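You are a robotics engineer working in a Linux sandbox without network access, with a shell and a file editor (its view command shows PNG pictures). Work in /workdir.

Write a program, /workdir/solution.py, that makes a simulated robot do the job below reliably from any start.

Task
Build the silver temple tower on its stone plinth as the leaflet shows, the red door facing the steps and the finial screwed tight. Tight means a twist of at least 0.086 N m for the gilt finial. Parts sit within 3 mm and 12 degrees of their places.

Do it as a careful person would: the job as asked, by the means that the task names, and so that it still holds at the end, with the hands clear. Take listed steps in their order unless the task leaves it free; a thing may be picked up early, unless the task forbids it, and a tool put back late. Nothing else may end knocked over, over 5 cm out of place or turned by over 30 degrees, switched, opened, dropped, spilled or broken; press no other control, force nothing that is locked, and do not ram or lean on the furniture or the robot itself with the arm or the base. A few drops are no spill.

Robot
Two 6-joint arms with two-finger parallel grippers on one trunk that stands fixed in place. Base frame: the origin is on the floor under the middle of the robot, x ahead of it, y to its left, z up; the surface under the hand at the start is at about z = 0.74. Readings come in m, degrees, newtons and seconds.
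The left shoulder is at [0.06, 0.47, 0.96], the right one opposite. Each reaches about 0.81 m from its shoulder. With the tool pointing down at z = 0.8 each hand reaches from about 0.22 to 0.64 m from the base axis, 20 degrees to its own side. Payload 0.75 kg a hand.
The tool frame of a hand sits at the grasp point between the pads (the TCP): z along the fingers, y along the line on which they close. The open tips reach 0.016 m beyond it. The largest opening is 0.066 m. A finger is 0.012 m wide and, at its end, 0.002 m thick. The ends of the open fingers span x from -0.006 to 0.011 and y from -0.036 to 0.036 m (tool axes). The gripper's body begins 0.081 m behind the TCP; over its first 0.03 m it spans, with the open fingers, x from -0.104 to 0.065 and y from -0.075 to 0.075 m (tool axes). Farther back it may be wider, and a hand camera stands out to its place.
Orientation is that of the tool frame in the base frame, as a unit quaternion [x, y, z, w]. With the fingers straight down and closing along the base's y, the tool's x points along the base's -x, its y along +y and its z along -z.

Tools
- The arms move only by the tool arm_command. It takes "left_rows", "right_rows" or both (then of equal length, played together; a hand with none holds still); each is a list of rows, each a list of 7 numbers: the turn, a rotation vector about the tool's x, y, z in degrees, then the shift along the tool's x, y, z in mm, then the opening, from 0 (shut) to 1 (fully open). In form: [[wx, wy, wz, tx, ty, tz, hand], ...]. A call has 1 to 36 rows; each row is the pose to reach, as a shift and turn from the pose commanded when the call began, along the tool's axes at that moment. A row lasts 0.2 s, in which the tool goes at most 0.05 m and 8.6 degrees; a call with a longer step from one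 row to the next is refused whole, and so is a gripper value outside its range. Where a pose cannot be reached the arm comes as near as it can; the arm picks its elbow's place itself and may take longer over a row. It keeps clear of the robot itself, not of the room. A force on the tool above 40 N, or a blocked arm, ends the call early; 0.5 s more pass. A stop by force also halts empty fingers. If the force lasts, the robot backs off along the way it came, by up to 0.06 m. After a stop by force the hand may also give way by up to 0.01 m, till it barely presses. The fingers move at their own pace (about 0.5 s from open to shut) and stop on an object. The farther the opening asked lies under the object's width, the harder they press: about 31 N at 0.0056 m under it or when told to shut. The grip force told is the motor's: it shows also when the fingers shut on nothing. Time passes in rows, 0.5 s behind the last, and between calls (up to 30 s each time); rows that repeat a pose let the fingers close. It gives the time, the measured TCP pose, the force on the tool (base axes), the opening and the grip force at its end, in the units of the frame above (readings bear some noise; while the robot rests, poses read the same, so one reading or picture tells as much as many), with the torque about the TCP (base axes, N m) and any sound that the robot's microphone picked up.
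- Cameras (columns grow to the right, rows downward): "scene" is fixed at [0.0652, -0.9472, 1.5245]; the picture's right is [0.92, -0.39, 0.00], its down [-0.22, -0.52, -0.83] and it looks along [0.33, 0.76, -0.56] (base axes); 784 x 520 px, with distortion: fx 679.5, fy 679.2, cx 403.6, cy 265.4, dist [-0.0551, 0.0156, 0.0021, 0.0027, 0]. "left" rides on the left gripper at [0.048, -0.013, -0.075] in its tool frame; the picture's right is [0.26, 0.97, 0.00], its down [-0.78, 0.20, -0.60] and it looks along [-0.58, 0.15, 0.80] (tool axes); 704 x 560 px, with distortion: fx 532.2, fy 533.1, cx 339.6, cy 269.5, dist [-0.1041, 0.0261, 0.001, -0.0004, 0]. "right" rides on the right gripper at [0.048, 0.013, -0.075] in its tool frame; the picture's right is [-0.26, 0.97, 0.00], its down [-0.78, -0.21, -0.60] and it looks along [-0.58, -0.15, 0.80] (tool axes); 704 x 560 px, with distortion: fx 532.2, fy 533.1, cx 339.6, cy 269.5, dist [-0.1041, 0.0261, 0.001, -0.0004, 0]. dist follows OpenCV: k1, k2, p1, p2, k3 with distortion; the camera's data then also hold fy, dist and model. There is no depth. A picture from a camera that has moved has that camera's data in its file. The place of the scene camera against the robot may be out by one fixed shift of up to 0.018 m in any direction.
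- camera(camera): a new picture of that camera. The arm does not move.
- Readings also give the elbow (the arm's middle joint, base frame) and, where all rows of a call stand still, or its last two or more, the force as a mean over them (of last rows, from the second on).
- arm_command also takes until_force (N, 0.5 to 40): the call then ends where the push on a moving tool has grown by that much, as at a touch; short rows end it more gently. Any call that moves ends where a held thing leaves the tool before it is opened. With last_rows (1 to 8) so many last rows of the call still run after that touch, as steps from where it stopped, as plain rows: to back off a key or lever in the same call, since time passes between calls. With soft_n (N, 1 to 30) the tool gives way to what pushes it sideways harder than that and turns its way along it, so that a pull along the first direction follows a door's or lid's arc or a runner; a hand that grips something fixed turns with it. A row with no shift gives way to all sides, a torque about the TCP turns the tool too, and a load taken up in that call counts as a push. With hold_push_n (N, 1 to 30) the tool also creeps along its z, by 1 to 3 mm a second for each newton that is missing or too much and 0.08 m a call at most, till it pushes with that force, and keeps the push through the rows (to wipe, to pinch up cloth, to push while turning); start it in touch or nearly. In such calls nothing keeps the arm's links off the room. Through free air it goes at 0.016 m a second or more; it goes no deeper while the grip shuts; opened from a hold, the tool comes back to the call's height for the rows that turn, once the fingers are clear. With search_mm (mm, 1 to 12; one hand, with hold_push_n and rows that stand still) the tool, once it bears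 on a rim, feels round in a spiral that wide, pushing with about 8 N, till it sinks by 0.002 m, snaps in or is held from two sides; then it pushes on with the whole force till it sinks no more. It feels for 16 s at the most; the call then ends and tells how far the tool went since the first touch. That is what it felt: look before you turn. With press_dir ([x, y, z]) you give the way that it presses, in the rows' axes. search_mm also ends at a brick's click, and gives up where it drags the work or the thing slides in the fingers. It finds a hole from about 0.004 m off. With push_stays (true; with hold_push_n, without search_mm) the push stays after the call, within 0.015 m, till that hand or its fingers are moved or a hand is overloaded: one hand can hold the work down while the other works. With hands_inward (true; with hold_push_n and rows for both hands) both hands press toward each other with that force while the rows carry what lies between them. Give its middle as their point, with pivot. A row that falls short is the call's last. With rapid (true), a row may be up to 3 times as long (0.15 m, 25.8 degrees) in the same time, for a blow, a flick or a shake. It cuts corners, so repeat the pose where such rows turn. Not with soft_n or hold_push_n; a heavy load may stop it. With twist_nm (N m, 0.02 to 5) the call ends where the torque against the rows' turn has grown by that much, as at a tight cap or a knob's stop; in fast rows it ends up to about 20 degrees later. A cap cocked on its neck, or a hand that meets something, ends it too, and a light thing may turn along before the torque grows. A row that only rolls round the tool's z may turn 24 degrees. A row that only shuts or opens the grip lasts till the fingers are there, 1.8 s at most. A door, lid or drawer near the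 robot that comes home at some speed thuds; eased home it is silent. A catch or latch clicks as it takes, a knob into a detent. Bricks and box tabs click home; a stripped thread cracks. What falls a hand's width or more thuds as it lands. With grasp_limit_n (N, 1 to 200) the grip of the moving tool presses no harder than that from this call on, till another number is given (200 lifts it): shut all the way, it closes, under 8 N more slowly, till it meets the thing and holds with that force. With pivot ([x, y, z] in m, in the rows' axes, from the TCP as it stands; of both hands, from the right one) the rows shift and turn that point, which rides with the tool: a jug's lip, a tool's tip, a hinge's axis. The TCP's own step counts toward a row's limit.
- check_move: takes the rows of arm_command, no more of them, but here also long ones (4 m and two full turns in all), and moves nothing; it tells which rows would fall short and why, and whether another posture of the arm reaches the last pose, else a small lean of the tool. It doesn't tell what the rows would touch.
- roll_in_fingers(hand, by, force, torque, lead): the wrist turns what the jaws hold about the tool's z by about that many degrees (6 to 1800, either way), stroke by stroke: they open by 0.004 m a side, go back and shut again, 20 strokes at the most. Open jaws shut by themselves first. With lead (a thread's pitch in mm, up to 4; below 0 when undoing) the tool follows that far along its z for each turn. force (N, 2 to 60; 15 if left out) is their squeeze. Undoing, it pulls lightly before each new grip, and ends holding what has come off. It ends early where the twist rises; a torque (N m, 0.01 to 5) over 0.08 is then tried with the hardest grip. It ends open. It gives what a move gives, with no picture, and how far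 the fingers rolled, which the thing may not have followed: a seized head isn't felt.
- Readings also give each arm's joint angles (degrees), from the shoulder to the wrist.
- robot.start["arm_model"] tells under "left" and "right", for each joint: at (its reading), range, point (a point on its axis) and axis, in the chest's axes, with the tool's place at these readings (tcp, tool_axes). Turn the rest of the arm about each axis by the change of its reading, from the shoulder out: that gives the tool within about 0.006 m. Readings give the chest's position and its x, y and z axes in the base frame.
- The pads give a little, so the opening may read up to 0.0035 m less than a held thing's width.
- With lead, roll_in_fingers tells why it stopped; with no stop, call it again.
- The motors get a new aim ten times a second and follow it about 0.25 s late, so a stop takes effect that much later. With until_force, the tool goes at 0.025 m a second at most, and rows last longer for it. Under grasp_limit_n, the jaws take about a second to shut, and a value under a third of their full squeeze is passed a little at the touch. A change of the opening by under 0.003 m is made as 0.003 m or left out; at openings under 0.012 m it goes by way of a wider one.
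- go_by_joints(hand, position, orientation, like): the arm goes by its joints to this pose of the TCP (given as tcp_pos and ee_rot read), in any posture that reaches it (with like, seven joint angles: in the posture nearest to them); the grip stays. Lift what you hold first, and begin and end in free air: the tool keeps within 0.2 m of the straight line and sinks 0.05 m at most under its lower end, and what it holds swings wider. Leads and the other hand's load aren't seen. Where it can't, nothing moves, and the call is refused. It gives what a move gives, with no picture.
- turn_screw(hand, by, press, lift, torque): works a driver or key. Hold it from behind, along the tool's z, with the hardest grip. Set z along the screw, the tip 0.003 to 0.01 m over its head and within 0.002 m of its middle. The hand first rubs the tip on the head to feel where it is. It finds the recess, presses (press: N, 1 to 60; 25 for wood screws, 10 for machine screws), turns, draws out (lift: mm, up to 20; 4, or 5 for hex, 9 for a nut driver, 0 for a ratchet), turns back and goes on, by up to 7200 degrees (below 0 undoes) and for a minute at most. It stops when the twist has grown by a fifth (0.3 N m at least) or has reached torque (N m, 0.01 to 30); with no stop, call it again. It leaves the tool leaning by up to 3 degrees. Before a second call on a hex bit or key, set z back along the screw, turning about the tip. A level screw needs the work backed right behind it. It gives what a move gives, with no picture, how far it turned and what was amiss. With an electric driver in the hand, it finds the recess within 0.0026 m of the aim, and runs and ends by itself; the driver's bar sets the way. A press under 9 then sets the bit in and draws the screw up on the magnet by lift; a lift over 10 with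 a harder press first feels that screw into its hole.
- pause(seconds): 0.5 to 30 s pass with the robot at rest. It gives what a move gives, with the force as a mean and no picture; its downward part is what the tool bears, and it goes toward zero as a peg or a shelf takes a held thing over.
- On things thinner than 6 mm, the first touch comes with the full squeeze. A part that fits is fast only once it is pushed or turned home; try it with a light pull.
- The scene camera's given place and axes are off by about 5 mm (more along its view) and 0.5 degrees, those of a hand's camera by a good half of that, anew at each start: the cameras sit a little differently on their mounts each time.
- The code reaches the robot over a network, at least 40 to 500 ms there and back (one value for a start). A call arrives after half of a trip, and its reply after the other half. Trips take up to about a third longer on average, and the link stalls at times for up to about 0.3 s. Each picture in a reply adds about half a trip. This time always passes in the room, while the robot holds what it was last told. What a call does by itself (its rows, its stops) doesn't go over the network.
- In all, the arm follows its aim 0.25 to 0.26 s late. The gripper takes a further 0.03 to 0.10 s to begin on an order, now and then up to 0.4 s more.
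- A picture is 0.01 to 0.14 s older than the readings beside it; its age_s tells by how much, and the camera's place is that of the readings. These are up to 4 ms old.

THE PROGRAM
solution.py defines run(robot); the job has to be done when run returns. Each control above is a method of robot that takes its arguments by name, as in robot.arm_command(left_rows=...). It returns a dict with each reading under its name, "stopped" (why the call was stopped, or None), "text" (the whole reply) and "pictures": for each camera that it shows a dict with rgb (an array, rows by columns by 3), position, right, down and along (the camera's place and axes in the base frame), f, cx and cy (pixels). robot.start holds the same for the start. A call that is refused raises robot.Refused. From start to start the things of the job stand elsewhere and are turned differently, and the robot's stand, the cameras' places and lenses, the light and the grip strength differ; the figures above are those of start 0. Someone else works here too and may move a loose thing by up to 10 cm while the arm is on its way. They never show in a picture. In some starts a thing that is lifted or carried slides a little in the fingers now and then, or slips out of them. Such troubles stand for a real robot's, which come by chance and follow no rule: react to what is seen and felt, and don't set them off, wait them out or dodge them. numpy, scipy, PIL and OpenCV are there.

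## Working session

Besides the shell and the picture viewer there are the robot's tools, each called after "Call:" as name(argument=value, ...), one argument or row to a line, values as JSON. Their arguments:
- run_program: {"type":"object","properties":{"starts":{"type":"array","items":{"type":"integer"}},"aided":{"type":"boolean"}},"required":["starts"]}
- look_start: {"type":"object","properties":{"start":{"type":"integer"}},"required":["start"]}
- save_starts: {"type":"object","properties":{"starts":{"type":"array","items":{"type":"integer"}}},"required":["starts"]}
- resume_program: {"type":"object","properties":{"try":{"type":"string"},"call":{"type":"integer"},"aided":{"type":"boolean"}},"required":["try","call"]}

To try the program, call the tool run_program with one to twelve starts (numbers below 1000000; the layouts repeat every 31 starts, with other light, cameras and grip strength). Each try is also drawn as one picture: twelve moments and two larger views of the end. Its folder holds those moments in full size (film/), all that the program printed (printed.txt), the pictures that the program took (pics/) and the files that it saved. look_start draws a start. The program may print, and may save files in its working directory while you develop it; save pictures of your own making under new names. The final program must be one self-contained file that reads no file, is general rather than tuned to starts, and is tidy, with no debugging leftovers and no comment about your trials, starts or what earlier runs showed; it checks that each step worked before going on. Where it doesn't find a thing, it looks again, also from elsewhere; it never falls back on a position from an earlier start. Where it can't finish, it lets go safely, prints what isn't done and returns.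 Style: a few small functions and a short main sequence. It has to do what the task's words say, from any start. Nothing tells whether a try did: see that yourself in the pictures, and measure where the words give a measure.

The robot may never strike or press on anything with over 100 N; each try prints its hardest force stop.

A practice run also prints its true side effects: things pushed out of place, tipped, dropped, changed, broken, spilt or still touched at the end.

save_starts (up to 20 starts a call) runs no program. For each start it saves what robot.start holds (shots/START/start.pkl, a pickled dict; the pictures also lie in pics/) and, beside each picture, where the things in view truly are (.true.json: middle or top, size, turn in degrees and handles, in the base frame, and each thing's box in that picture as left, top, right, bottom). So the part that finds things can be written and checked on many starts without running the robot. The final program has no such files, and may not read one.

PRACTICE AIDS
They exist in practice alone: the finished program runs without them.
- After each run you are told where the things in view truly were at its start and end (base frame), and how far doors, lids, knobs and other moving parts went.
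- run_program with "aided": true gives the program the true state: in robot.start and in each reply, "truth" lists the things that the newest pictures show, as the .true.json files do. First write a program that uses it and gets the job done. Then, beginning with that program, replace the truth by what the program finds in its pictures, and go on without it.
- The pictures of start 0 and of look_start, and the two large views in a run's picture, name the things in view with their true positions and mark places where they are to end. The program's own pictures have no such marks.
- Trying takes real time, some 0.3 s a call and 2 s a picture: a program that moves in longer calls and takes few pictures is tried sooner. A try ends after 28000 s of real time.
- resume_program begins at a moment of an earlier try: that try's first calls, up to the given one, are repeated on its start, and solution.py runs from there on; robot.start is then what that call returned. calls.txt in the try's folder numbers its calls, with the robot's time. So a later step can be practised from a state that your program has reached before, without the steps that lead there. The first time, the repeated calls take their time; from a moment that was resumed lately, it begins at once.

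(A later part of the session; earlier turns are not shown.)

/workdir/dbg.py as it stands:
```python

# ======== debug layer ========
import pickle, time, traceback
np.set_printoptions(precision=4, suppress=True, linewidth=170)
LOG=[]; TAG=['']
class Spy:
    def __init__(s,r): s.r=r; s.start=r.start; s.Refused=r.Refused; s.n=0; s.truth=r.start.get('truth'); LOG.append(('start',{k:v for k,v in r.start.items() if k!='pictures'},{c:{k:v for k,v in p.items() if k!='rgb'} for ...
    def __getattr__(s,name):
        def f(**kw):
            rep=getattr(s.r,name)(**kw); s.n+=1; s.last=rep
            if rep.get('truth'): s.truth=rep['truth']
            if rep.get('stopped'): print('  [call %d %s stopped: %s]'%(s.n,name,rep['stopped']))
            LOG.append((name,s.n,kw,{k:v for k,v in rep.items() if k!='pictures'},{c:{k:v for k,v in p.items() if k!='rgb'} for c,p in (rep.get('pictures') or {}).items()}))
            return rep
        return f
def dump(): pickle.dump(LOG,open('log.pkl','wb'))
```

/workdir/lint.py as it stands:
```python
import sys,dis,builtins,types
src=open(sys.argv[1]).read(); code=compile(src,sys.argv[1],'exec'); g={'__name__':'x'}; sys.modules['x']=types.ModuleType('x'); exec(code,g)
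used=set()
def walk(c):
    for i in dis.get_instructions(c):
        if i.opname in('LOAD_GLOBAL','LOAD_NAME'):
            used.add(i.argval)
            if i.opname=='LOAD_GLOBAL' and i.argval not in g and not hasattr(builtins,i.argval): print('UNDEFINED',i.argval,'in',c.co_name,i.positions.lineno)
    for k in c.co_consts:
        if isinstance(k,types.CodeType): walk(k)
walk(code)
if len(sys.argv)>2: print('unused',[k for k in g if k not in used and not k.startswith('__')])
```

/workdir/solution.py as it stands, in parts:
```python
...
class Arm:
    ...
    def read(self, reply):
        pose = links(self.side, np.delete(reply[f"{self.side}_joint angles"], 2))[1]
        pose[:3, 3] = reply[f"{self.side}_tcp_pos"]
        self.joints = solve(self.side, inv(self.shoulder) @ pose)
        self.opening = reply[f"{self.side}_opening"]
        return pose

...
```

Call:
run_program(
  starts=[424,425,426,427,428,429,430,431],
  aided=true,
)

```text
start 424: the program ran to its end; ended at 1567 s after 683 calls; force stops 0; side effects: none; picture: runs/040_start424/film.png
truly, at the start (base frame, m): stone plinth middle [0.431, 0.021, 0.851], turned -76.0 degrees; silver terrace middle [0.493, -0.154, 0.747], turned -132.0 degrees; silver shrine room middle [0.308, 0.184, 0.755], turned 9.0 degrees; widest silver roof middle [0.267, 0.062, 0.748], turned -56.0 degrees; gilt spacer middle [0.552, 0.101, 0.745], turned -80.0 degrees; wide silver roof middle [0.589, -0.097, 0.748], turned 2.0 degrees; gilt spacer middle [0.238, 0.226, 0.745], turned -137.0 degrees; medium silver roof middle [0.551, 0.188, 0.748], turned 79.0 degrees; gilt spacer middle [0.261, -0.03, 0.745], turned 179.0 degrees; narrow silver roof middle [0.351, -0.145, 0.748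], turned 176.0 degrees; gilt spacer middle [0.344, 0.12, 0.745], turned -144.0 degrees; narrowest silver roof middle [0.612, 0.015, 0.748], turned 178.0 degrees; silver crown block middle [0.409, -0.238, 0.745], turned -22.0 degrees; gilt finial middle [0.497, 0.281, 0.749], turned 99.0 degrees; red polish stick middle [0.259, -0.37, 0.767], turned -100.0 degrees; yellow calico mop middle [0.325, -0.355, 0.748], turned -90.0 degrees
truly, at the end (base frame, m): stone plinth middle [0.369, -0.065, 0.851], turned -82.0 degrees; silver terrace middle [0.379, -0.063, 0.775], turned -172.0 degrees; silver shrine room middle [0.378, -0.063, 0.797], turned -83.0 degrees; widest silver roof middle [0.424, -0.173, 0.748], turned 176.0 degrees; gilt spacer middle [0.552, 0.101, 0.745], turned -80.0 degrees; wide silver roof middle [0.589, -0.097, 0.748], turned 2.0 degrees; gilt spacer middle [0.238, 0.226, 0.745], turned -137.0 degrees; medium silver roof middle [0.551, 0.188, 0.748], turned 79.0 degrees; gilt spacer middle [0.261, -0.03, 0.745], turned 179.0 degrees; narrow silver roof middle [0.332, -0.206, 0.748], turned 160.0 degrees; gilt spacer middle [0.344, 0.12, 0.745], turned -144.0 degrees; narrowest silver roof middle [0.612, 0.015, 0.748], turned 178.0 degrees; silver crown block middle [0.413, -0.306, 0.745], turned 114.0 degrees; gilt finial middle [0.497, 0.281, 0.749], turned 99.0 degrees; yellow calico mop middle [0.325, -0.355, 0.748], turned -90.0 degrees; red polish stick middle [0.259, -0.37, 0.767], turned -100.0 degrees
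92 Trying again, as DROP terrace h 0.24.
235 Trying again, as the terrace is not where it should be.
356 Trying again, as DROP shrine room h 0.07.
551 Trying again, as DROP widest roof h 0.24.
682 CRASH Traceback (most recent call last):
  File "solution.py", line 1481, in carry_out
    thread(bench, move.arm, move.goal)
    ~~~~~~^^^^^^^^^^^^^^^^^^^^^^^^^^^^
  File "solution.py", line 1301, in thread
    goal = sight_rod(bench, arm, goal)
  File "solution.py", line 1638, in sight_rod
    if not sum(DROPS.values()): put_back(bench,arm); raise RuntimeError('test over')

start 425: the program ran to its end; ended at 4217 s after 1670 calls; force stops 0; side effects: tw roof on the floor; picture: runs/040_start425/film.png
truly, at the start (base frame, m): stone plinth middle [0.419, 0.052, 0.851], turned -98.0 degrees; silver terrace middle [0.454, -0.132, 0.747], turned -24.0 degrees; silver shrine room middle [0.569, -0.202, 0.755], turned 74.0 degrees; widest silver roof middle [0.435, 0.258, 0.748], turned -143.0 degrees; gilt spacer middle [0.544, 0.132, 0.745], turned 49.0 degrees; wide silver roof middle [0.451, -0.311, 0.748], turned -58.0 degrees; gilt spacer middle [0.662, 0.189, 0.745], turned 55.0 degrees; medium silver roof middle [0.414, 0.17, 0.748], turned -78.0 degrees; gilt spacer middle [0.374, -0.151, 0.745], turned 62.0 degrees; narrow silver roof middle [0.503, -0.231, 0.748], turned 68.0 degrees; gilt spacer middle [0.27, 0.009, 0.745], turned -99.0 degrees; narrowest silver roof middle [0.613, -0.033, 0.748], turned -103.0 degrees; silver crown block middle [0.593, -0.084, 0.745], turned -9.0 degrees; gilt finial middle [0.261, -0.105, 0.749], turned 130.0 degrees; yellow calico mop middle [0.325, -0.405, 0.748], turned -90.0 degrees; knurled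 steel nut middle [0.272, 0.44, 0.753], turned -90.0 degrees
truly, at the end (base frame, m): stone plinth middle [0.368, 0.065, 0.851], turned -97.0 degrees; silver terrace middle [0.377, 0.065, 0.775], turned 173.0 degrees; silver shrine room middle [0.378, 0.065, 0.797], turned -97.0 degrees; widest silver roof middle [0.173, 0.222, 0.009], turned -111.0 degrees; gilt spacer middle [0.544, 0.132, 0.745], turned 49.0 degrees; wide silver roof middle [0.451, -0.311, 0.748], turned -58.0 degrees; gilt spacer middle [0.662, 0.189, 0.745], turned 55.0 degrees; medium silver roof middle [0.414, 0.17, 0.748], turned -78.0 degrees; gilt spacer middle [0.374, -0.151, 0.745], turned 62.0 degrees; narrow silver roof middle [0.503, -0.231, 0.748], turned 68.0 degrees; gilt spacer middle [0.27, 0.009, 0.745], turned -99.0 degrees; narrowest silver roof middle [0.613, -0.033, 0.748], turned -103.0 degrees; silver crown block middle [0.593, -0.084, 0.745], turned -9.0 degrees; gilt finial middle [0.261, -0.105, 0.749], turned 130.0 degrees; red polish stick middle [0.259, -0.42, 0.767], turned -100.0 degrees; knurled steel nut middle [0.272, 0.44, 0.753], turned -90.0 degrees
76 Trying again, as DROP terrace h 0.24.
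235 Trying again, as DROP shrine room h 0.24.
1351 Trying again, as DROP widest roof h 0.24.
1401 Trying again, as the widest roof is not to be seen.
1453 Trying again, as the widest roof is not to be seen.
1505 Trying again, as the widest roof is not to be seen.
1557 Trying again, as the widest roof is not to be seen.
1609 Trying again, as the widest roof is not to be seen.
1661 Trying again, as the widest roof is not to be seen.
1669 Not done: the widest roof is not on the tower, the spacer is not on the tower, the wide roof is not on the tower, the spacer is not on the tower, the medium roof is not on the tower, the spacer is not on the tower, the narrow roof is not on the tower, the spacer is not on the tower, the narrowest roof is not on the tower, the crown block is not on the tower, the finial is not on the tower, the fin

start 426: the program ran to its end; ended at 3569 s after 1544 calls; force stops 0; side effects: none; picture: runs/040_start426/film.png
truly, at the start (base frame, m): stone plinth middle [0.41, -0.05, 0.851], turned 83.0 degrees; silver terrace middle [0.488, 0.11, 0.747], turned -135.0 degrees; silver shrine room middle [0.455, 0.237, 0.755], turned -64.0 degrees; widest silver roof middle [0.365, 0.289, 0.748], turned 172.0 degrees; gilt spacer middle [0.383, 0.056, 0.745], turned 156.0 degrees; wide silver roof middle [0.534, -0.276, 0.748], turned -136.0 degrees; gilt spacer middle [0.629, 0.25, 0.745], turned -50.0 degrees; medium silver roof middle [0.295, 0.108, 0.748], turned 2.0 degrees; gilt spacer middle [0.23, -0.006, 0.745], turned -167.0 degrees; narrow silver roof middle [0.324, -0.274, 0.748], turned -68.0 degrees; gilt spacer middle [0.62, -0.02, 0.745], turned -12.0 degrees; narrowest silver roof middle [0.493, -0.208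, 0.748], turned 176.0 degrees; silver crown block middle [0.331, -0.161, 0.745], turned 145.0 degrees; gilt finial middle [0.407, -0.172, 0.749], turned 137.0 degrees; yellow calico mop middle [0.325, -0.405, 0.748], turned -90.0 degrees; red polish stick middle [0.259, -0.42, 0.767], turned -100.0 degrees
truly, at the end (base frame, m): stone plinth middle [0.413, -0.087, 0.851], turned 85.0 degrees; silver terrace middle [0.404, -0.087, 0.775], turned 85.0 degrees; silver shrine room middle [0.404, -0.086, 0.797], turned 84.0 degrees; widest silver roof middle [0.267, -0.144, 0.748], turned 132.0 degrees; gilt spacer middle [0.383, 0.056, 0.745], turned 156.0 degrees; wide silver roof middle [0.534, -0.276, 0.748], turned -136.0 degrees; gilt spacer middle [0.629, 0.25, 0.745], turned -50.0 degrees; medium silver roof middle [0.295, 0.108, 0.748], turned 2.0 degrees; gilt spacer middle [0.22, 0.0, 0.745], turned -159.0 degrees; narrow silver roof middle [0.324, -0.274, 0.748], turned -68.0 degrees; gilt spacer middle [0.62, -0.02, 0.745], turned -12.0 degrees; narrowest silver roof middle [0.493, -0.208, 0.748], turned 176.0 degrees; silver crown block middle [0.331, -0.161, 0.745], turned 145.0 degrees; gilt finial middle [0.407, -0.172, 0.749], turned 137.0 degrees; yellow calico mop middle [0.325, -0.405, 0.748], turned -90.0 degrees; red polish stick middle [0.259, -0.42, 0.767], turned -100.0 degrees
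76 Trying again, as DROP terrace h 0.24.
190 Trying again, as DROP shrine room h 0.07.
929 Trying again, as the shrine room is not where it should be.
986 Trying again, as the shrine room is not where it should be.
1043 Trying again, as the shrine room is not where it should be.
1100 Trying again, as the shrine room is not where it should be.
1157 Trying again, as the shrine room is not where it should be.
1352 Trying again, as DROP widest roof h 0.24.
1543 CRASH Traceback (most recent call last):
  File "solution.py", line 1481, in carry_out
    thread(bench, move.arm, move.goal)
    ~~~~~~^^^^^^^^^^^^^^^^^^^^^^^^^^^^
  File "solution.py", line 1301, in thread
    goal = sight_rod(bench, arm, goal)
  File "solution.py", line 1638, in sight_rod
    if not sum(DROPS.values()): put_back(bench,arm); raise RuntimeError('test over')

start 427: the program ran to its end; ended at 1750 s after 726 calls; force stops 1, the hardest at 40 N; side effects: none; picture: runs/040_start427/film.png
truly, at the start (base frame, m): stone plinth middle [0.34, 0.036, 0.851], turned -92.0 degrees; silver terrace middle [0.391, -0.1, 0.747], turned 19.0 degrees; silver shrine room middle [0.208, 0.34, 0.755], turned 4.0 degrees; widest silver roof middle [0.466, 0.183, 0.748], turned -14.0 degrees; gilt spacer middle [0.209, 0.141, 0.745], turned -26.0 degrees; wide silver roof middle [0.208, -0.237, 0.748], turned -112.0 degrees; gilt spacer middle [0.279, 0.178, 0.745], turned -102.0 degrees; medium silver roof middle [0.202, 0.083, 0.748], turned 3.0 degrees; gilt spacer middle [0.515, -0.035, 0.745], turned -37.0 degrees; narrow silver roof middle [0.394, -0.18, 0.748], turned 147.0 degrees; gilt spacer middle [0.185, -0.089, 0.745], turned -169.0 degrees; narrowest silver roof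 middle [0.463, 0.003, 0.748], turned -36.0 degrees; silver crown block middle [0.251, -0.129, 0.745], turned -162.0 degrees; gilt finial middle [0.458, 0.292, 0.749], turned -67.0 degrees; yellow calico mop middle [0.275, -0.305, 0.748], turned -90.0 degrees; red polish stick middle [0.209, -0.32, 0.767], turned -100.0 degrees
truly, at the end (base frame, m): stone plinth middle [0.376, 0.061, 0.851], turned -94.0 degrees; silver terrace middle [0.385, 0.061, 0.775], turned -93.0 degrees; silver shrine room middle [0.386, 0.06, 0.797], turned -93.0 degrees; widest silver roof middle [0.399, -0.07, 0.748], turned 7.0 degrees; gilt spacer middle [0.209, 0.141, 0.745], turned -26.0 degrees; wide silver roof middle [0.208, -0.237, 0.748], turned -112.0 degrees; gilt spacer middle [0.279, 0.178, 0.745], turned -102.0 degrees; medium silver roof middle [0.202, 0.083, 0.748], turned 3.0 degrees; gilt spacer middle [0.515, -0.035, 0.745], turned -37.0 degrees; narrow silver roof middle [0.394, -0.18, 0.748], turned 147.0 degrees; gilt spacer middle [0.185, -0.089, 0.745], turned -169.0 degrees; narrowest silver roof middle [0.475, -0.071, 0.748], turned -36.0 degrees; silver crown block middle [0.251, -0.129, 0.745], turned -162.0 degrees; gilt finial middle [0.458, 0.292, 0.749], turned -67.0 degrees; yellow calico mop middle [0.275, -0.305, 0.748], turned -90.0 degrees; red polish stick middle [0.209, -0.32, 0.767], turned -100.0 degrees
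94 Trying again, as DROP terrace h 0.24.
102   [call 102 arm_command stopped: stopped in row 4 (right hand): the force on the tool passed its limit at 40 N (the readings are from after the stop); the commanded pose is now the measured one]
375 Trying again, as DROP shrine room h 0.24.
468   [call 468 arm_command stopped: stopped in row 5 (left hand): the held thing left the tool; the commanded pose is now the measured one]
468 Trying again, as stopped in row 5 (left hand): the held thing left the tool; the commanded pose is now the measured one.
529   [call 529 arm_command stopped: stopped in row 7 (left hand): the held thing left the tool; the commanded pose is now the measured one]
529 Trying again, as stopped in row 7 (left hand): the held thing left the tool; the commanded pose is now the measured one.
656 Trying again, as DROP widest roof h 0.24.
725 CRASH Traceback (most recent call last):
  File "solution.py", line 1481, in carry_out
    thread(bench, move.arm, move.goal)
    ~~~~~~^^^^^^^^^^^^^^^^^^^^^^^^^^^^
  File "solution.py", line 1301, in thread
    goal = sight_rod(bench, arm, goal)
  File "solution.py", line 1638, in sight_rod
    if not sum(DROPS.values()): put_back(bench,arm); raise RuntimeError('test over')

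start 428: the program ran to its end; ended at 4614 s after 2035 calls; force stops 0; side effects: none; picture: runs/040_start428/film.png
truly, at the start (base frame, m): stone plinth middle [0.476, 0.02, 0.851], turned -165.0 degrees; silver terrace middle [0.409, -0.136, 0.747], turned -10.0 degrees; silver shrine room middle [0.258, -0.025, 0.755], turned -124.0 degrees; widest silver roof middle [0.418, 0.175, 0.748], turned 65.0 degrees; gilt spacer middle [0.592, 0.176, 0.745], turned 43.0 degrees; wide silver roof middle [0.277, -0.145, 0.748], turned 12.0 degrees; gilt spacer middle [0.304, 0.212, 0.745], turned 156.0 degrees; medium silver roof middle [0.324, 0.114, 0.748], turned 5.0 degrees; gilt spacer middle [0.461, -0.199, 0.745], turned -19.0 degrees; narrow silver roof middle [0.302, -0.277, 0.748], turned -52.0 degrees; gilt spacer middle [0.604, -0.106, 0.745], turned -166.0 degrees; narrowest silver roof middle [0.341, -0.067, 0.748], turned -157.0 degrees; silver crown block middle [0.582, -0.318, 0.745], turned 142.0 degrees; gilt finial middle [0.494, 0.246, 0.749], turned -67.0 degrees; red polish stick middle [0.259, -0.42, 0.767], turned -100.0 degrees; knurled steel nut middle [0.272, 0.44, 0.753], turned -90.0 degrees
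truly, at the end (base frame, m): stone plinth middle [0.437, 0.13, 0.851], turned -167.0 degrees; silver terrace middle [0.439, 0.121, 0.775], turned 101.0 degrees; silver shrine room middle [0.439, 0.121, 0.797], turned -168.0 degrees; widest silver roof middle [0.714, 0.221, 0.748], turned 23.0 degrees; gilt spacer middle [0.592, 0.176, 0.745], turned 43.0 degrees; wide silver roof middle [0.277, -0.145, 0.748], turned 12.0 degrees; gilt spacer middle [0.304, 0.212, 0.745], turned 156.0 degrees; medium silver roof middle [0.297, 0.109, 0.748], turned 30.0 degrees; gilt spacer middle [0.461, -0.199, 0.745], turned -19.0 degrees; narrow silver roof middle [0.302, -0.277, 0.748], turned -52.0 degrees; gilt spacer middle [0.604, -0.106, 0.745], turned -166.0 degrees; narrowest silver roof middle [0.341, -0.067, 0.748], turned -157.0 degrees; silver crown block middle [0.582, -0.318, 0.745], turned 142.0 degrees; gilt finial middle [0.494, 0.246, 0.749], turned -67.0 degrees; red polish stick middle [0.259, -0.42, 0.767], turned -100.0 degrees; blue polish stick middle [0.259, -0.484, 0.767], turned -93.0 degrees
73   [call 73 arm_command stopped: stopped in row 20 (left hand): the held thing left the tool; the commanded pose is now the measured one]
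73 Trying again, as stopped in row 20 (left hand): the held thing left the tool; the commanded pose is now the measured one.
171 Trying again, as DROP terrace h 0.07.
263   [call 263 arm_command stopped: stopped in row 7 (left hand): the held thing left the tool; the commanded pose is now the measured one]
263 Trying again, as stopped in row 7 (left hand): the held thing left the tool; the commanded pose is now the measured one.
399 Trying again, as DROP shrine room h 0.24.
1716 Trying again, as DROP widest roof h 0.24.
1766 Trying again, as the widest roof is not to be seen.
1818 Trying again, as the widest roof is not to be seen.
1870 Trying again, as the widest roof is not to be seen.
1922 Trying again, as the widest roof is not to be seen.
1974 Trying again, as the widest roof is not to be seen.
2026 Trying again, as the widest roof is not to be seen.
2034 Not done: the widest roof is not on the tower, the spacer is not on the tower, the wide roof is not on the tower, the spacer is not on the tower, the medium roof is not on the tower, the spacer is not on the tower, the narrow roof is not on the tower, the spacer is not on the tower, the narrowest roof is not on the tower, the crown block is not on the tower, the finial is not on the tower, the fin

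start 429: the program ran to its end; ended at 1416 s after 682 calls; force stops 0; side effects: none; picture: runs/040_start429/film.png
truly, at the start (base frame, m): stone plinth middle [0.439, -0.02, 0.851], turned -2.0 degrees; silver terrace middle [0.557, -0.171, 0.747], turned 75.0 degrees; silver shrine room middle [0.303, -0.058, 0.755], turned 77.0 degrees; widest silver roof middle [0.294, 0.102, 0.748], turned -5.0 degrees; gilt spacer middle [0.588, 0.132, 0.745], turned 20.0 degrees; wide silver roof middle [0.317, -0.177, 0.748], turned 60.0 degrees; gilt spacer middle [0.569, 0.211, 0.745], turned 11.0 degrees; medium silver roof middle [0.378, 0.207, 0.748], turned -133.0 degrees; gilt spacer middle [0.408, -0.149, 0.745], turned -142.0 degrees; narrow silver roof middle [0.548, -0.077, 0.748], turned 21.0 degrees; gilt spacer middle [0.647, 0.238, 0.745], turned 169.0 degrees; narrowest silver roof middle [0.386, -0.231, 0.748], turned -70.0 degrees; silver crown block middle [0.6, -0.039, 0.745], turned -5.0 degrees; gilt finial middle [0.412, 0.288, 0.749], turned 16.0 degrees; knurled steel nut middle [0.322, 0.49, 0.753], turned -90.0 degrees; small brass gear middle [0.407, 0.495, 0.752], turned -90.0 degrees
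truly, at the end (base frame, m): stone plinth middle [0.402, 0.082, 0.851], turned -4.0 degrees; silver terrace middle [0.403, 0.091, 0.775], turned -4.0 degrees; silver shrine room middle [0.402, 0.09, 0.797], turned -4.0 degrees; widest silver roof middle [0.495, -0.02, 0.748], turned -164.0 degrees; gilt spacer middle [0.588, 0.132, 0.745], turned 20.0 degrees; wide silver roof middle [0.317, -0.177, 0.748], turned 60.0 degrees; gilt spacer middle [0.569, 0.211, 0.745], turned 11.0 degrees; medium silver roof middle [0.378, 0.207, 0.748], turned -133.0 degrees; gilt spacer middle [0.408, -0.149, 0.745], turned -142.0 degrees; narrow silver roof middle [0.548, -0.077, 0.748], turned 21.0 degrees; gilt spacer middle [0.647, 0.238, 0.745], turned 169.0 degrees; narrowest silver roof middle [0.386, -0.231, 0.748], turned -70.0 degrees; silver crown block middle [0.6, -0.039, 0.745], turned -5.0 degrees; gilt finial middle [0.412, 0.288, 0.749], turned 16.0 degrees; leaflet middle [0.798, 0.022, 0.873], turned -86.0 degrees; yellow calico mop middle [0.375, -0.355, 0.748], turned -90.0 degrees
77 Trying again, as DROP terrace h 0.07.
234 Trying again, as DROP shrine room h 0.24.
472 Trying again, as DROP widest roof h 0.24.
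681 CRASH Traceback (most recent call last):
  File "solution.py", line 1481, in carry_out
    thread(bench, move.arm, move.goal)
    ~~~~~~^^^^^^^^^^^^^^^^^^^^^^^^^^^^
  File "solution.py", line 1301, in thread
    goal = sight_rod(bench, arm, goal)
  File "solution.py", line 1638, in sight_rod
    if not sum(DROPS.values()): put_back(bench,arm); raise RuntimeError('test over')

start 430: the program ran to its end; ended at 1528 s after 686 calls; force stops 0; side effects: none; picture: runs/040_start430/film.png
truly, at the start (base frame, m): stone plinth middle [0.565, -0.025, 0.851], turned -156.0 degrees; silver terrace middle [0.54, -0.219, 0.747], turned 119.0 degrees; silver shrine room middle [0.624, 0.308, 0.755], turned -9.0 degrees; widest silver roof middle [0.473, 0.256, 0.748], turned 170.0 degrees; gilt spacer middle [0.434, 0.14, 0.745], turned -115.0 degrees; wide silver roof middle [0.423, -0.091, 0.748], turned 19.0 degrees; gilt spacer middle [0.422, 0.333, 0.745], turned -159.0 degrees; medium silver roof middle [0.582, 0.203, 0.748], turned 170.0 degrees; gilt spacer middle [0.329, -0.205, 0.745], turned 171.0 degrees; narrow silver roof middle [0.344, -0.018, 0.748], turned -95.0 degrees; gilt spacer middle [0.427, 0.381, 0.745], turned -18.0 degrees; narrowest silver roof middle [0.488, 0.137, 0.748], turned -43.0 degrees; silver crown block middle [0.435, 0.095, 0.745], turned -153.0 degrees; gilt finial middle [0.462, -0.202, 0.749], turned 14.0 degrees; small brass gear middle [0.407, 0.495, 0.752], turned -90.0 degrees; yellow calico mop middle [0.375, -0.355, 0.748], turned -90.0 degrees
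truly, at the end (base frame, m): stone plinth middle [0.397, -0.101, 0.851], turned -160.0 degrees; silver terrace middle [0.401, -0.109, 0.775], turned 110.0 degrees; silver shrine room middle [0.401, -0.109, 0.797], turned -160.0 degrees; widest silver roof middle [0.55, -0.125, 0.748], turned 83.0 degrees; gilt spacer middle [0.434, 0.14, 0.745], turned -115.0 degrees; wide silver roof middle [0.376, 0.052, 0.748], turned 42.0 degrees; gilt spacer middle [0.422, 0.333, 0.745], turned -159.0 degrees; medium silver roof middle [0.582, 0.203, 0.748], turned 170.0 degrees; gilt spacer middle [0.329, -0.205, 0.745], turned 171.0 degrees; narrow silver roof middle [0.3, 0.003, 0.748], turned 97.0 degrees; gilt spacer middle [0.427, 0.381, 0.745], turned -18.0 degrees; narrowest silver roof middle [0.488, 0.137, 0.748], turned -43.0 degrees; silver crown block middle [0.435, 0.095, 0.745], turned -153.0 degrees; gilt finial middle [0.52, -0.258, 0.749], turned -70.0 degrees; leaflet middle [0.765, -0.002, 0.873], turned -91.0 degrees; yellow calico mop middle [0.375, -0.355, 0.748], turned -90.0 degrees
67   [call 67 arm_command stopped: stopped in row 20 (right hand): the held thing left the tool; the commanded pose is now the measured one]
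67 Trying again, as stopped in row 20 (right hand): the held thing left the tool; the commanded pose is now the measured one.
152 Trying again, as DROP terrace h 0.07.
333 Trying again, as DROP shrine room h 0.07.
547 Trying again, as DROP widest roof h 0.24.
685 CRASH Traceback (most recent call last):
  File "solution.py", line 1481, in carry_out
    thread(bench, move.arm, move.goal)
    ~~~~~~^^^^^^^^^^^^^^^^^^^^^^^^^^^^
  File "solution.py", line 1301, in thread
    goal = sight_rod(bench, arm, goal)
  File "solution.py", line 1638, in sight_rod
    if not sum(DROPS.values()): put_back(bench,arm); raise RuntimeError('test over')

start 431: the program ran to its end; ended at 1299 s after 480 calls; force stops 2, the hardest at 40 N; side effects: none; picture: runs/040_start431/film.png
truly, at the start (base frame, m): stone plinth middle [0.396, 0.065, 0.851], turned 171.0 degrees; silver terrace middle [0.513, -0.27, 0.747], turned -161.0 degrees; silver shrine room middle [0.256, 0.119, 0.755], turned -153.0 degrees; widest silver roof middle [0.54, 0.041, 0.748], turned 131.0 degrees; gilt spacer middle [0.341, -0.055, 0.745], turned 76.0 degrees; wide silver roof middle [0.475, -0.158, 0.748], turned 49.0 degrees; gilt spacer middle [0.535, 0.168, 0.745], turned 39.0 degrees; medium silver roof middle [0.401, -0.06, 0.748], turned 90.0 degrees; gilt spacer middle [0.477, -0.09, 0.745], turned 102.0 degrees; narrow silver roof middle [0.558, -0.177, 0.748], turned -110.0 degrees; gilt spacer middle [0.304, 0.178, 0.745], turned -166.0 degrees; narrowest silver roof middle [0.266, -0.31, 0.748], turned -156.0 degrees; silver crown block middle [0.393, -0.212, 0.745], turned 80.0 degrees; gilt finial middle [0.3, -0.184, 0.749], turned 82.0 degrees; knurled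 steel nut middle [0.272, 0.44, 0.753], turned -90.0 degrees; red polish stick middle [0.259, -0.42, 0.767], turned -100.0 degrees
truly, at the end (base frame, m): stone plinth middle [0.383, 0.079, 0.851], turned 171.0 degrees; silver terrace middle [0.516, -0.094, 0.769], turned 177.0 degrees; silver shrine room middle [0.256, 0.119, 0.755], turned -153.0 degrees; widest silver roof middle [0.54, 0.041, 0.748], turned 131.0 degrees; gilt spacer middle [0.341, -0.055, 0.745], turned 76.0 degrees; wide silver roof middle [0.475, -0.158, 0.748], turned 49.0 degrees; gilt spacer middle [0.535, 0.168, 0.745], turned 39.0 degrees; medium silver roof middle [0.401, -0.06, 0.748], turned 90.0 degrees; gilt spacer middle [0.477, -0.09, 0.745], turned 102.0 degrees; narrow silver roof middle [0.558, -0.177, 0.748], turned -110.0 degrees; gilt spacer middle [0.304, 0.178, 0.745], turned -166.0 degrees; narrowest silver roof middle [0.266, -0.31, 0.748], turned -156.0 degrees; silver crown block middle [0.393, -0.212, 0.745], turned 80.0 degrees; gilt finial middle [0.3, -0.184, 0.749], turned 82.0 degrees; red polish stick middle [0.259, -0.42, 0.767], turned -100.0 degrees; blue polish stick middle [0.259, -0.484, 0.767], turned -93.0 degrees
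74 Trying again, as DROP terrace h 0.24.
136 Trying again, as the terrace had to be dragged free.
144   [call 144 arm_command stopped: stopped in row 3 (left hand): the force on the tool passed its limit at 40 N (the readings are from after the stop); the commanded pose is now the measured one]
147   [call 147 arm_command stopped: stopped in row 3 (left hand): the force on the tool passed its limit at 40 N (the readings are from after the stop); the commanded pose is now the measured one]
263 Trying again, as the terrace is not to be seen.
315 Trying again, as the terrace is not to be seen.
367 Trying again, as the terrace is not to be seen.
419 Trying again, as the terrace is not to be seen.
471 Trying again, as the terrace is not to be seen.
479 Not done: the terrace is not on the tower, the shrine room is not on the tower, the widest roof is not on the tower, the spacer is not on the tower, the wide roof is not on the tower, the spacer is not on the tower, the medium roof is not on the tower, the spacer is not on the tower, the narrow roof is not on the tower, the spacer is not on the tower, the narrowest roof is not on the tower, the cr
```

```bash
cd /workdir && ls; cat build.sh; ./build.sh; wc -l solution.py; grep -n "note(\|debug\|imwrite\|truth\|open(" solution.py | head
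```

```text
__pycache__
al.py
al2.py
al3.py
al4.py
al5.py
al6.py
al7.py
an1.py
an2.py
an3.py
base.py
benchfor.py
build.sh
cal.pkl
calpics.pkl
cam.py
clean_035.py
col.py
cr.py
cr2.py
dbg.py
dr.py
e1.py
e2.py
e3.py
e4.py
e_1.py
e_2.py
e_3.py
e_4.py
ed.py
exp.py
f1.py
f2.py
f3.py
f4.py
f5.py
f6.py
f7.py
f8.py
f9.py
fing.py
g1.py
g2.py
g3.py
g4.py
g5.py
ground
k1.py
k2.py
k3.py
k4.py
k5.py
lastinsp.py
lg.py
lint.py
mc.py
meas.py
mont.py
near.py
notes.txt
o1.py
o10.py
o11.py
o12.py
o13.py
o14.py
o15.py
o16.py
o17.py
o18.py
o2.py
o3.py
o4.py
o5.py
o6.py
o7.py
o8.py
o9.py
off.py
optsurvey.py
p1.py
p2.py
p3.py
p4.py
pics
plantest.py
plot.py
pnp.pkl
ps.sh
pt.sh
py.py
res.sh
rows.pkl
runs
s1.py
s2.py
s3.py
s4.py
s5.py
shots
show.py
solution.py
src
src_025
src_027
src_029
src_030
src_031
src_032
src_033
src_034
src_035
src_039
src_040
src_ctx2
st.py
start0
sv.pkl
t1.py
t2.py
t3.py
t4.py
t5.py
tdbg.py
tr.py
tt.py
v
vis1.py
w5.py
w6.py
w7.py
w8.py
why.py
x1.py
x2.py
x3.py
x4.py
x5.py
x6.py
x7.py
x8.py
xd.py
xs.py
#!/bin/bash
# no args: final build (debug lines with note( are stripped); with args: debug build
cd /workdir; export LC_ALL=C
if [ -z "$1" ]; then cat src/*.py | grep -v '^ *note(' > solution.py; else cat src/*.py dbg.py "$@" > solution.py; fi
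python3 lint.py solution.py && wc -l solution.py
1556 solution.py
1556 solution.py
```

```bash
cd /workdir && cp solution.py clean_041.py && python3 -c "import ast;ast.parse(open('solution.py').read())" && grep -n "print(" solution.py | head -40; grep -n "#" solution.py | head -40
```

```text
577:def footprint(plinth):
822:    for corners in [thing.corners() for thing in bench.things] + [footprint(bench.plinth)]:
1374:    corners = footprint(bench.plinth)[:, :2]
1406:    free = heights.under(carry(ends, footprint(np.eye(4))), 0.01).max(1) < TABLE + TRACE / 2
1535:            print(f"Trying again, as {mishap}.")
1547:        print(f"The arms are not back at rest, as {mishap}.")
1556:    print("The tower is built and the finial is tight." if bench.tight else f"Not done: {', '.join(undone)}.")
19:# The arms.
21:CRANK = 11.31  # angle by which the upper arm is offset from its joint's reading
24:SLACK = np.array([0.03, 0.08, 0.06, 0.12, 0.1, 0.2])  # joint steps too small to ask for
25:WIDEST = 0.066  # the gripper's full opening
26:REACH = 0.53  # how far from its shoulder a hand can stand upright over the rod
31:# How far out the readings may be: six joints, the shoulder's shift and lean, the camera's shift and turn.
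34:# The table, its map, and the plate of the robot's stand that overhangs it.
37:TRACE = 0.0005  # map height of wood where nothing may be put; other places that the hands may pass get twice that
40:# Seeing: the width of the parts' holes, grades of an outline's fit, and colours as weights of red, green and blue.
45:# Carrying: heights over the table, and tilts of the hand; on the rod it leans so that the rod passes it.
50:# Screwing: one stroke of the wrist, the hand's height and opening, and twists in N m.
55:# ---------------------------------------------------------------- poses and kinematics
150:# ---------------------------------------------------------------- arms and cameras
358:# ---------------------------------------------------------------- calibration on the parts' holes
456:# ---------------------------------------------------------------- shapes and their edges in pictures
549:# ---------------------------------------------------------------- the bench and ways across it
708:# ---------------------------------------------------------------- finding the things
976:# ---------------------------------------------------------------- planning how to carry things
1133:# ---------------------------------------------------------------- picking up and setting down
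1217:# ---------------------------------------------------------------- threading parts onto the rod
1312:# ---------------------------------------------------------------- screwing the finial tight
1366:# ---------------------------------------------------------------- bringing the plinth within reach
1452:# ---------------------------------------------------------------- the job
```

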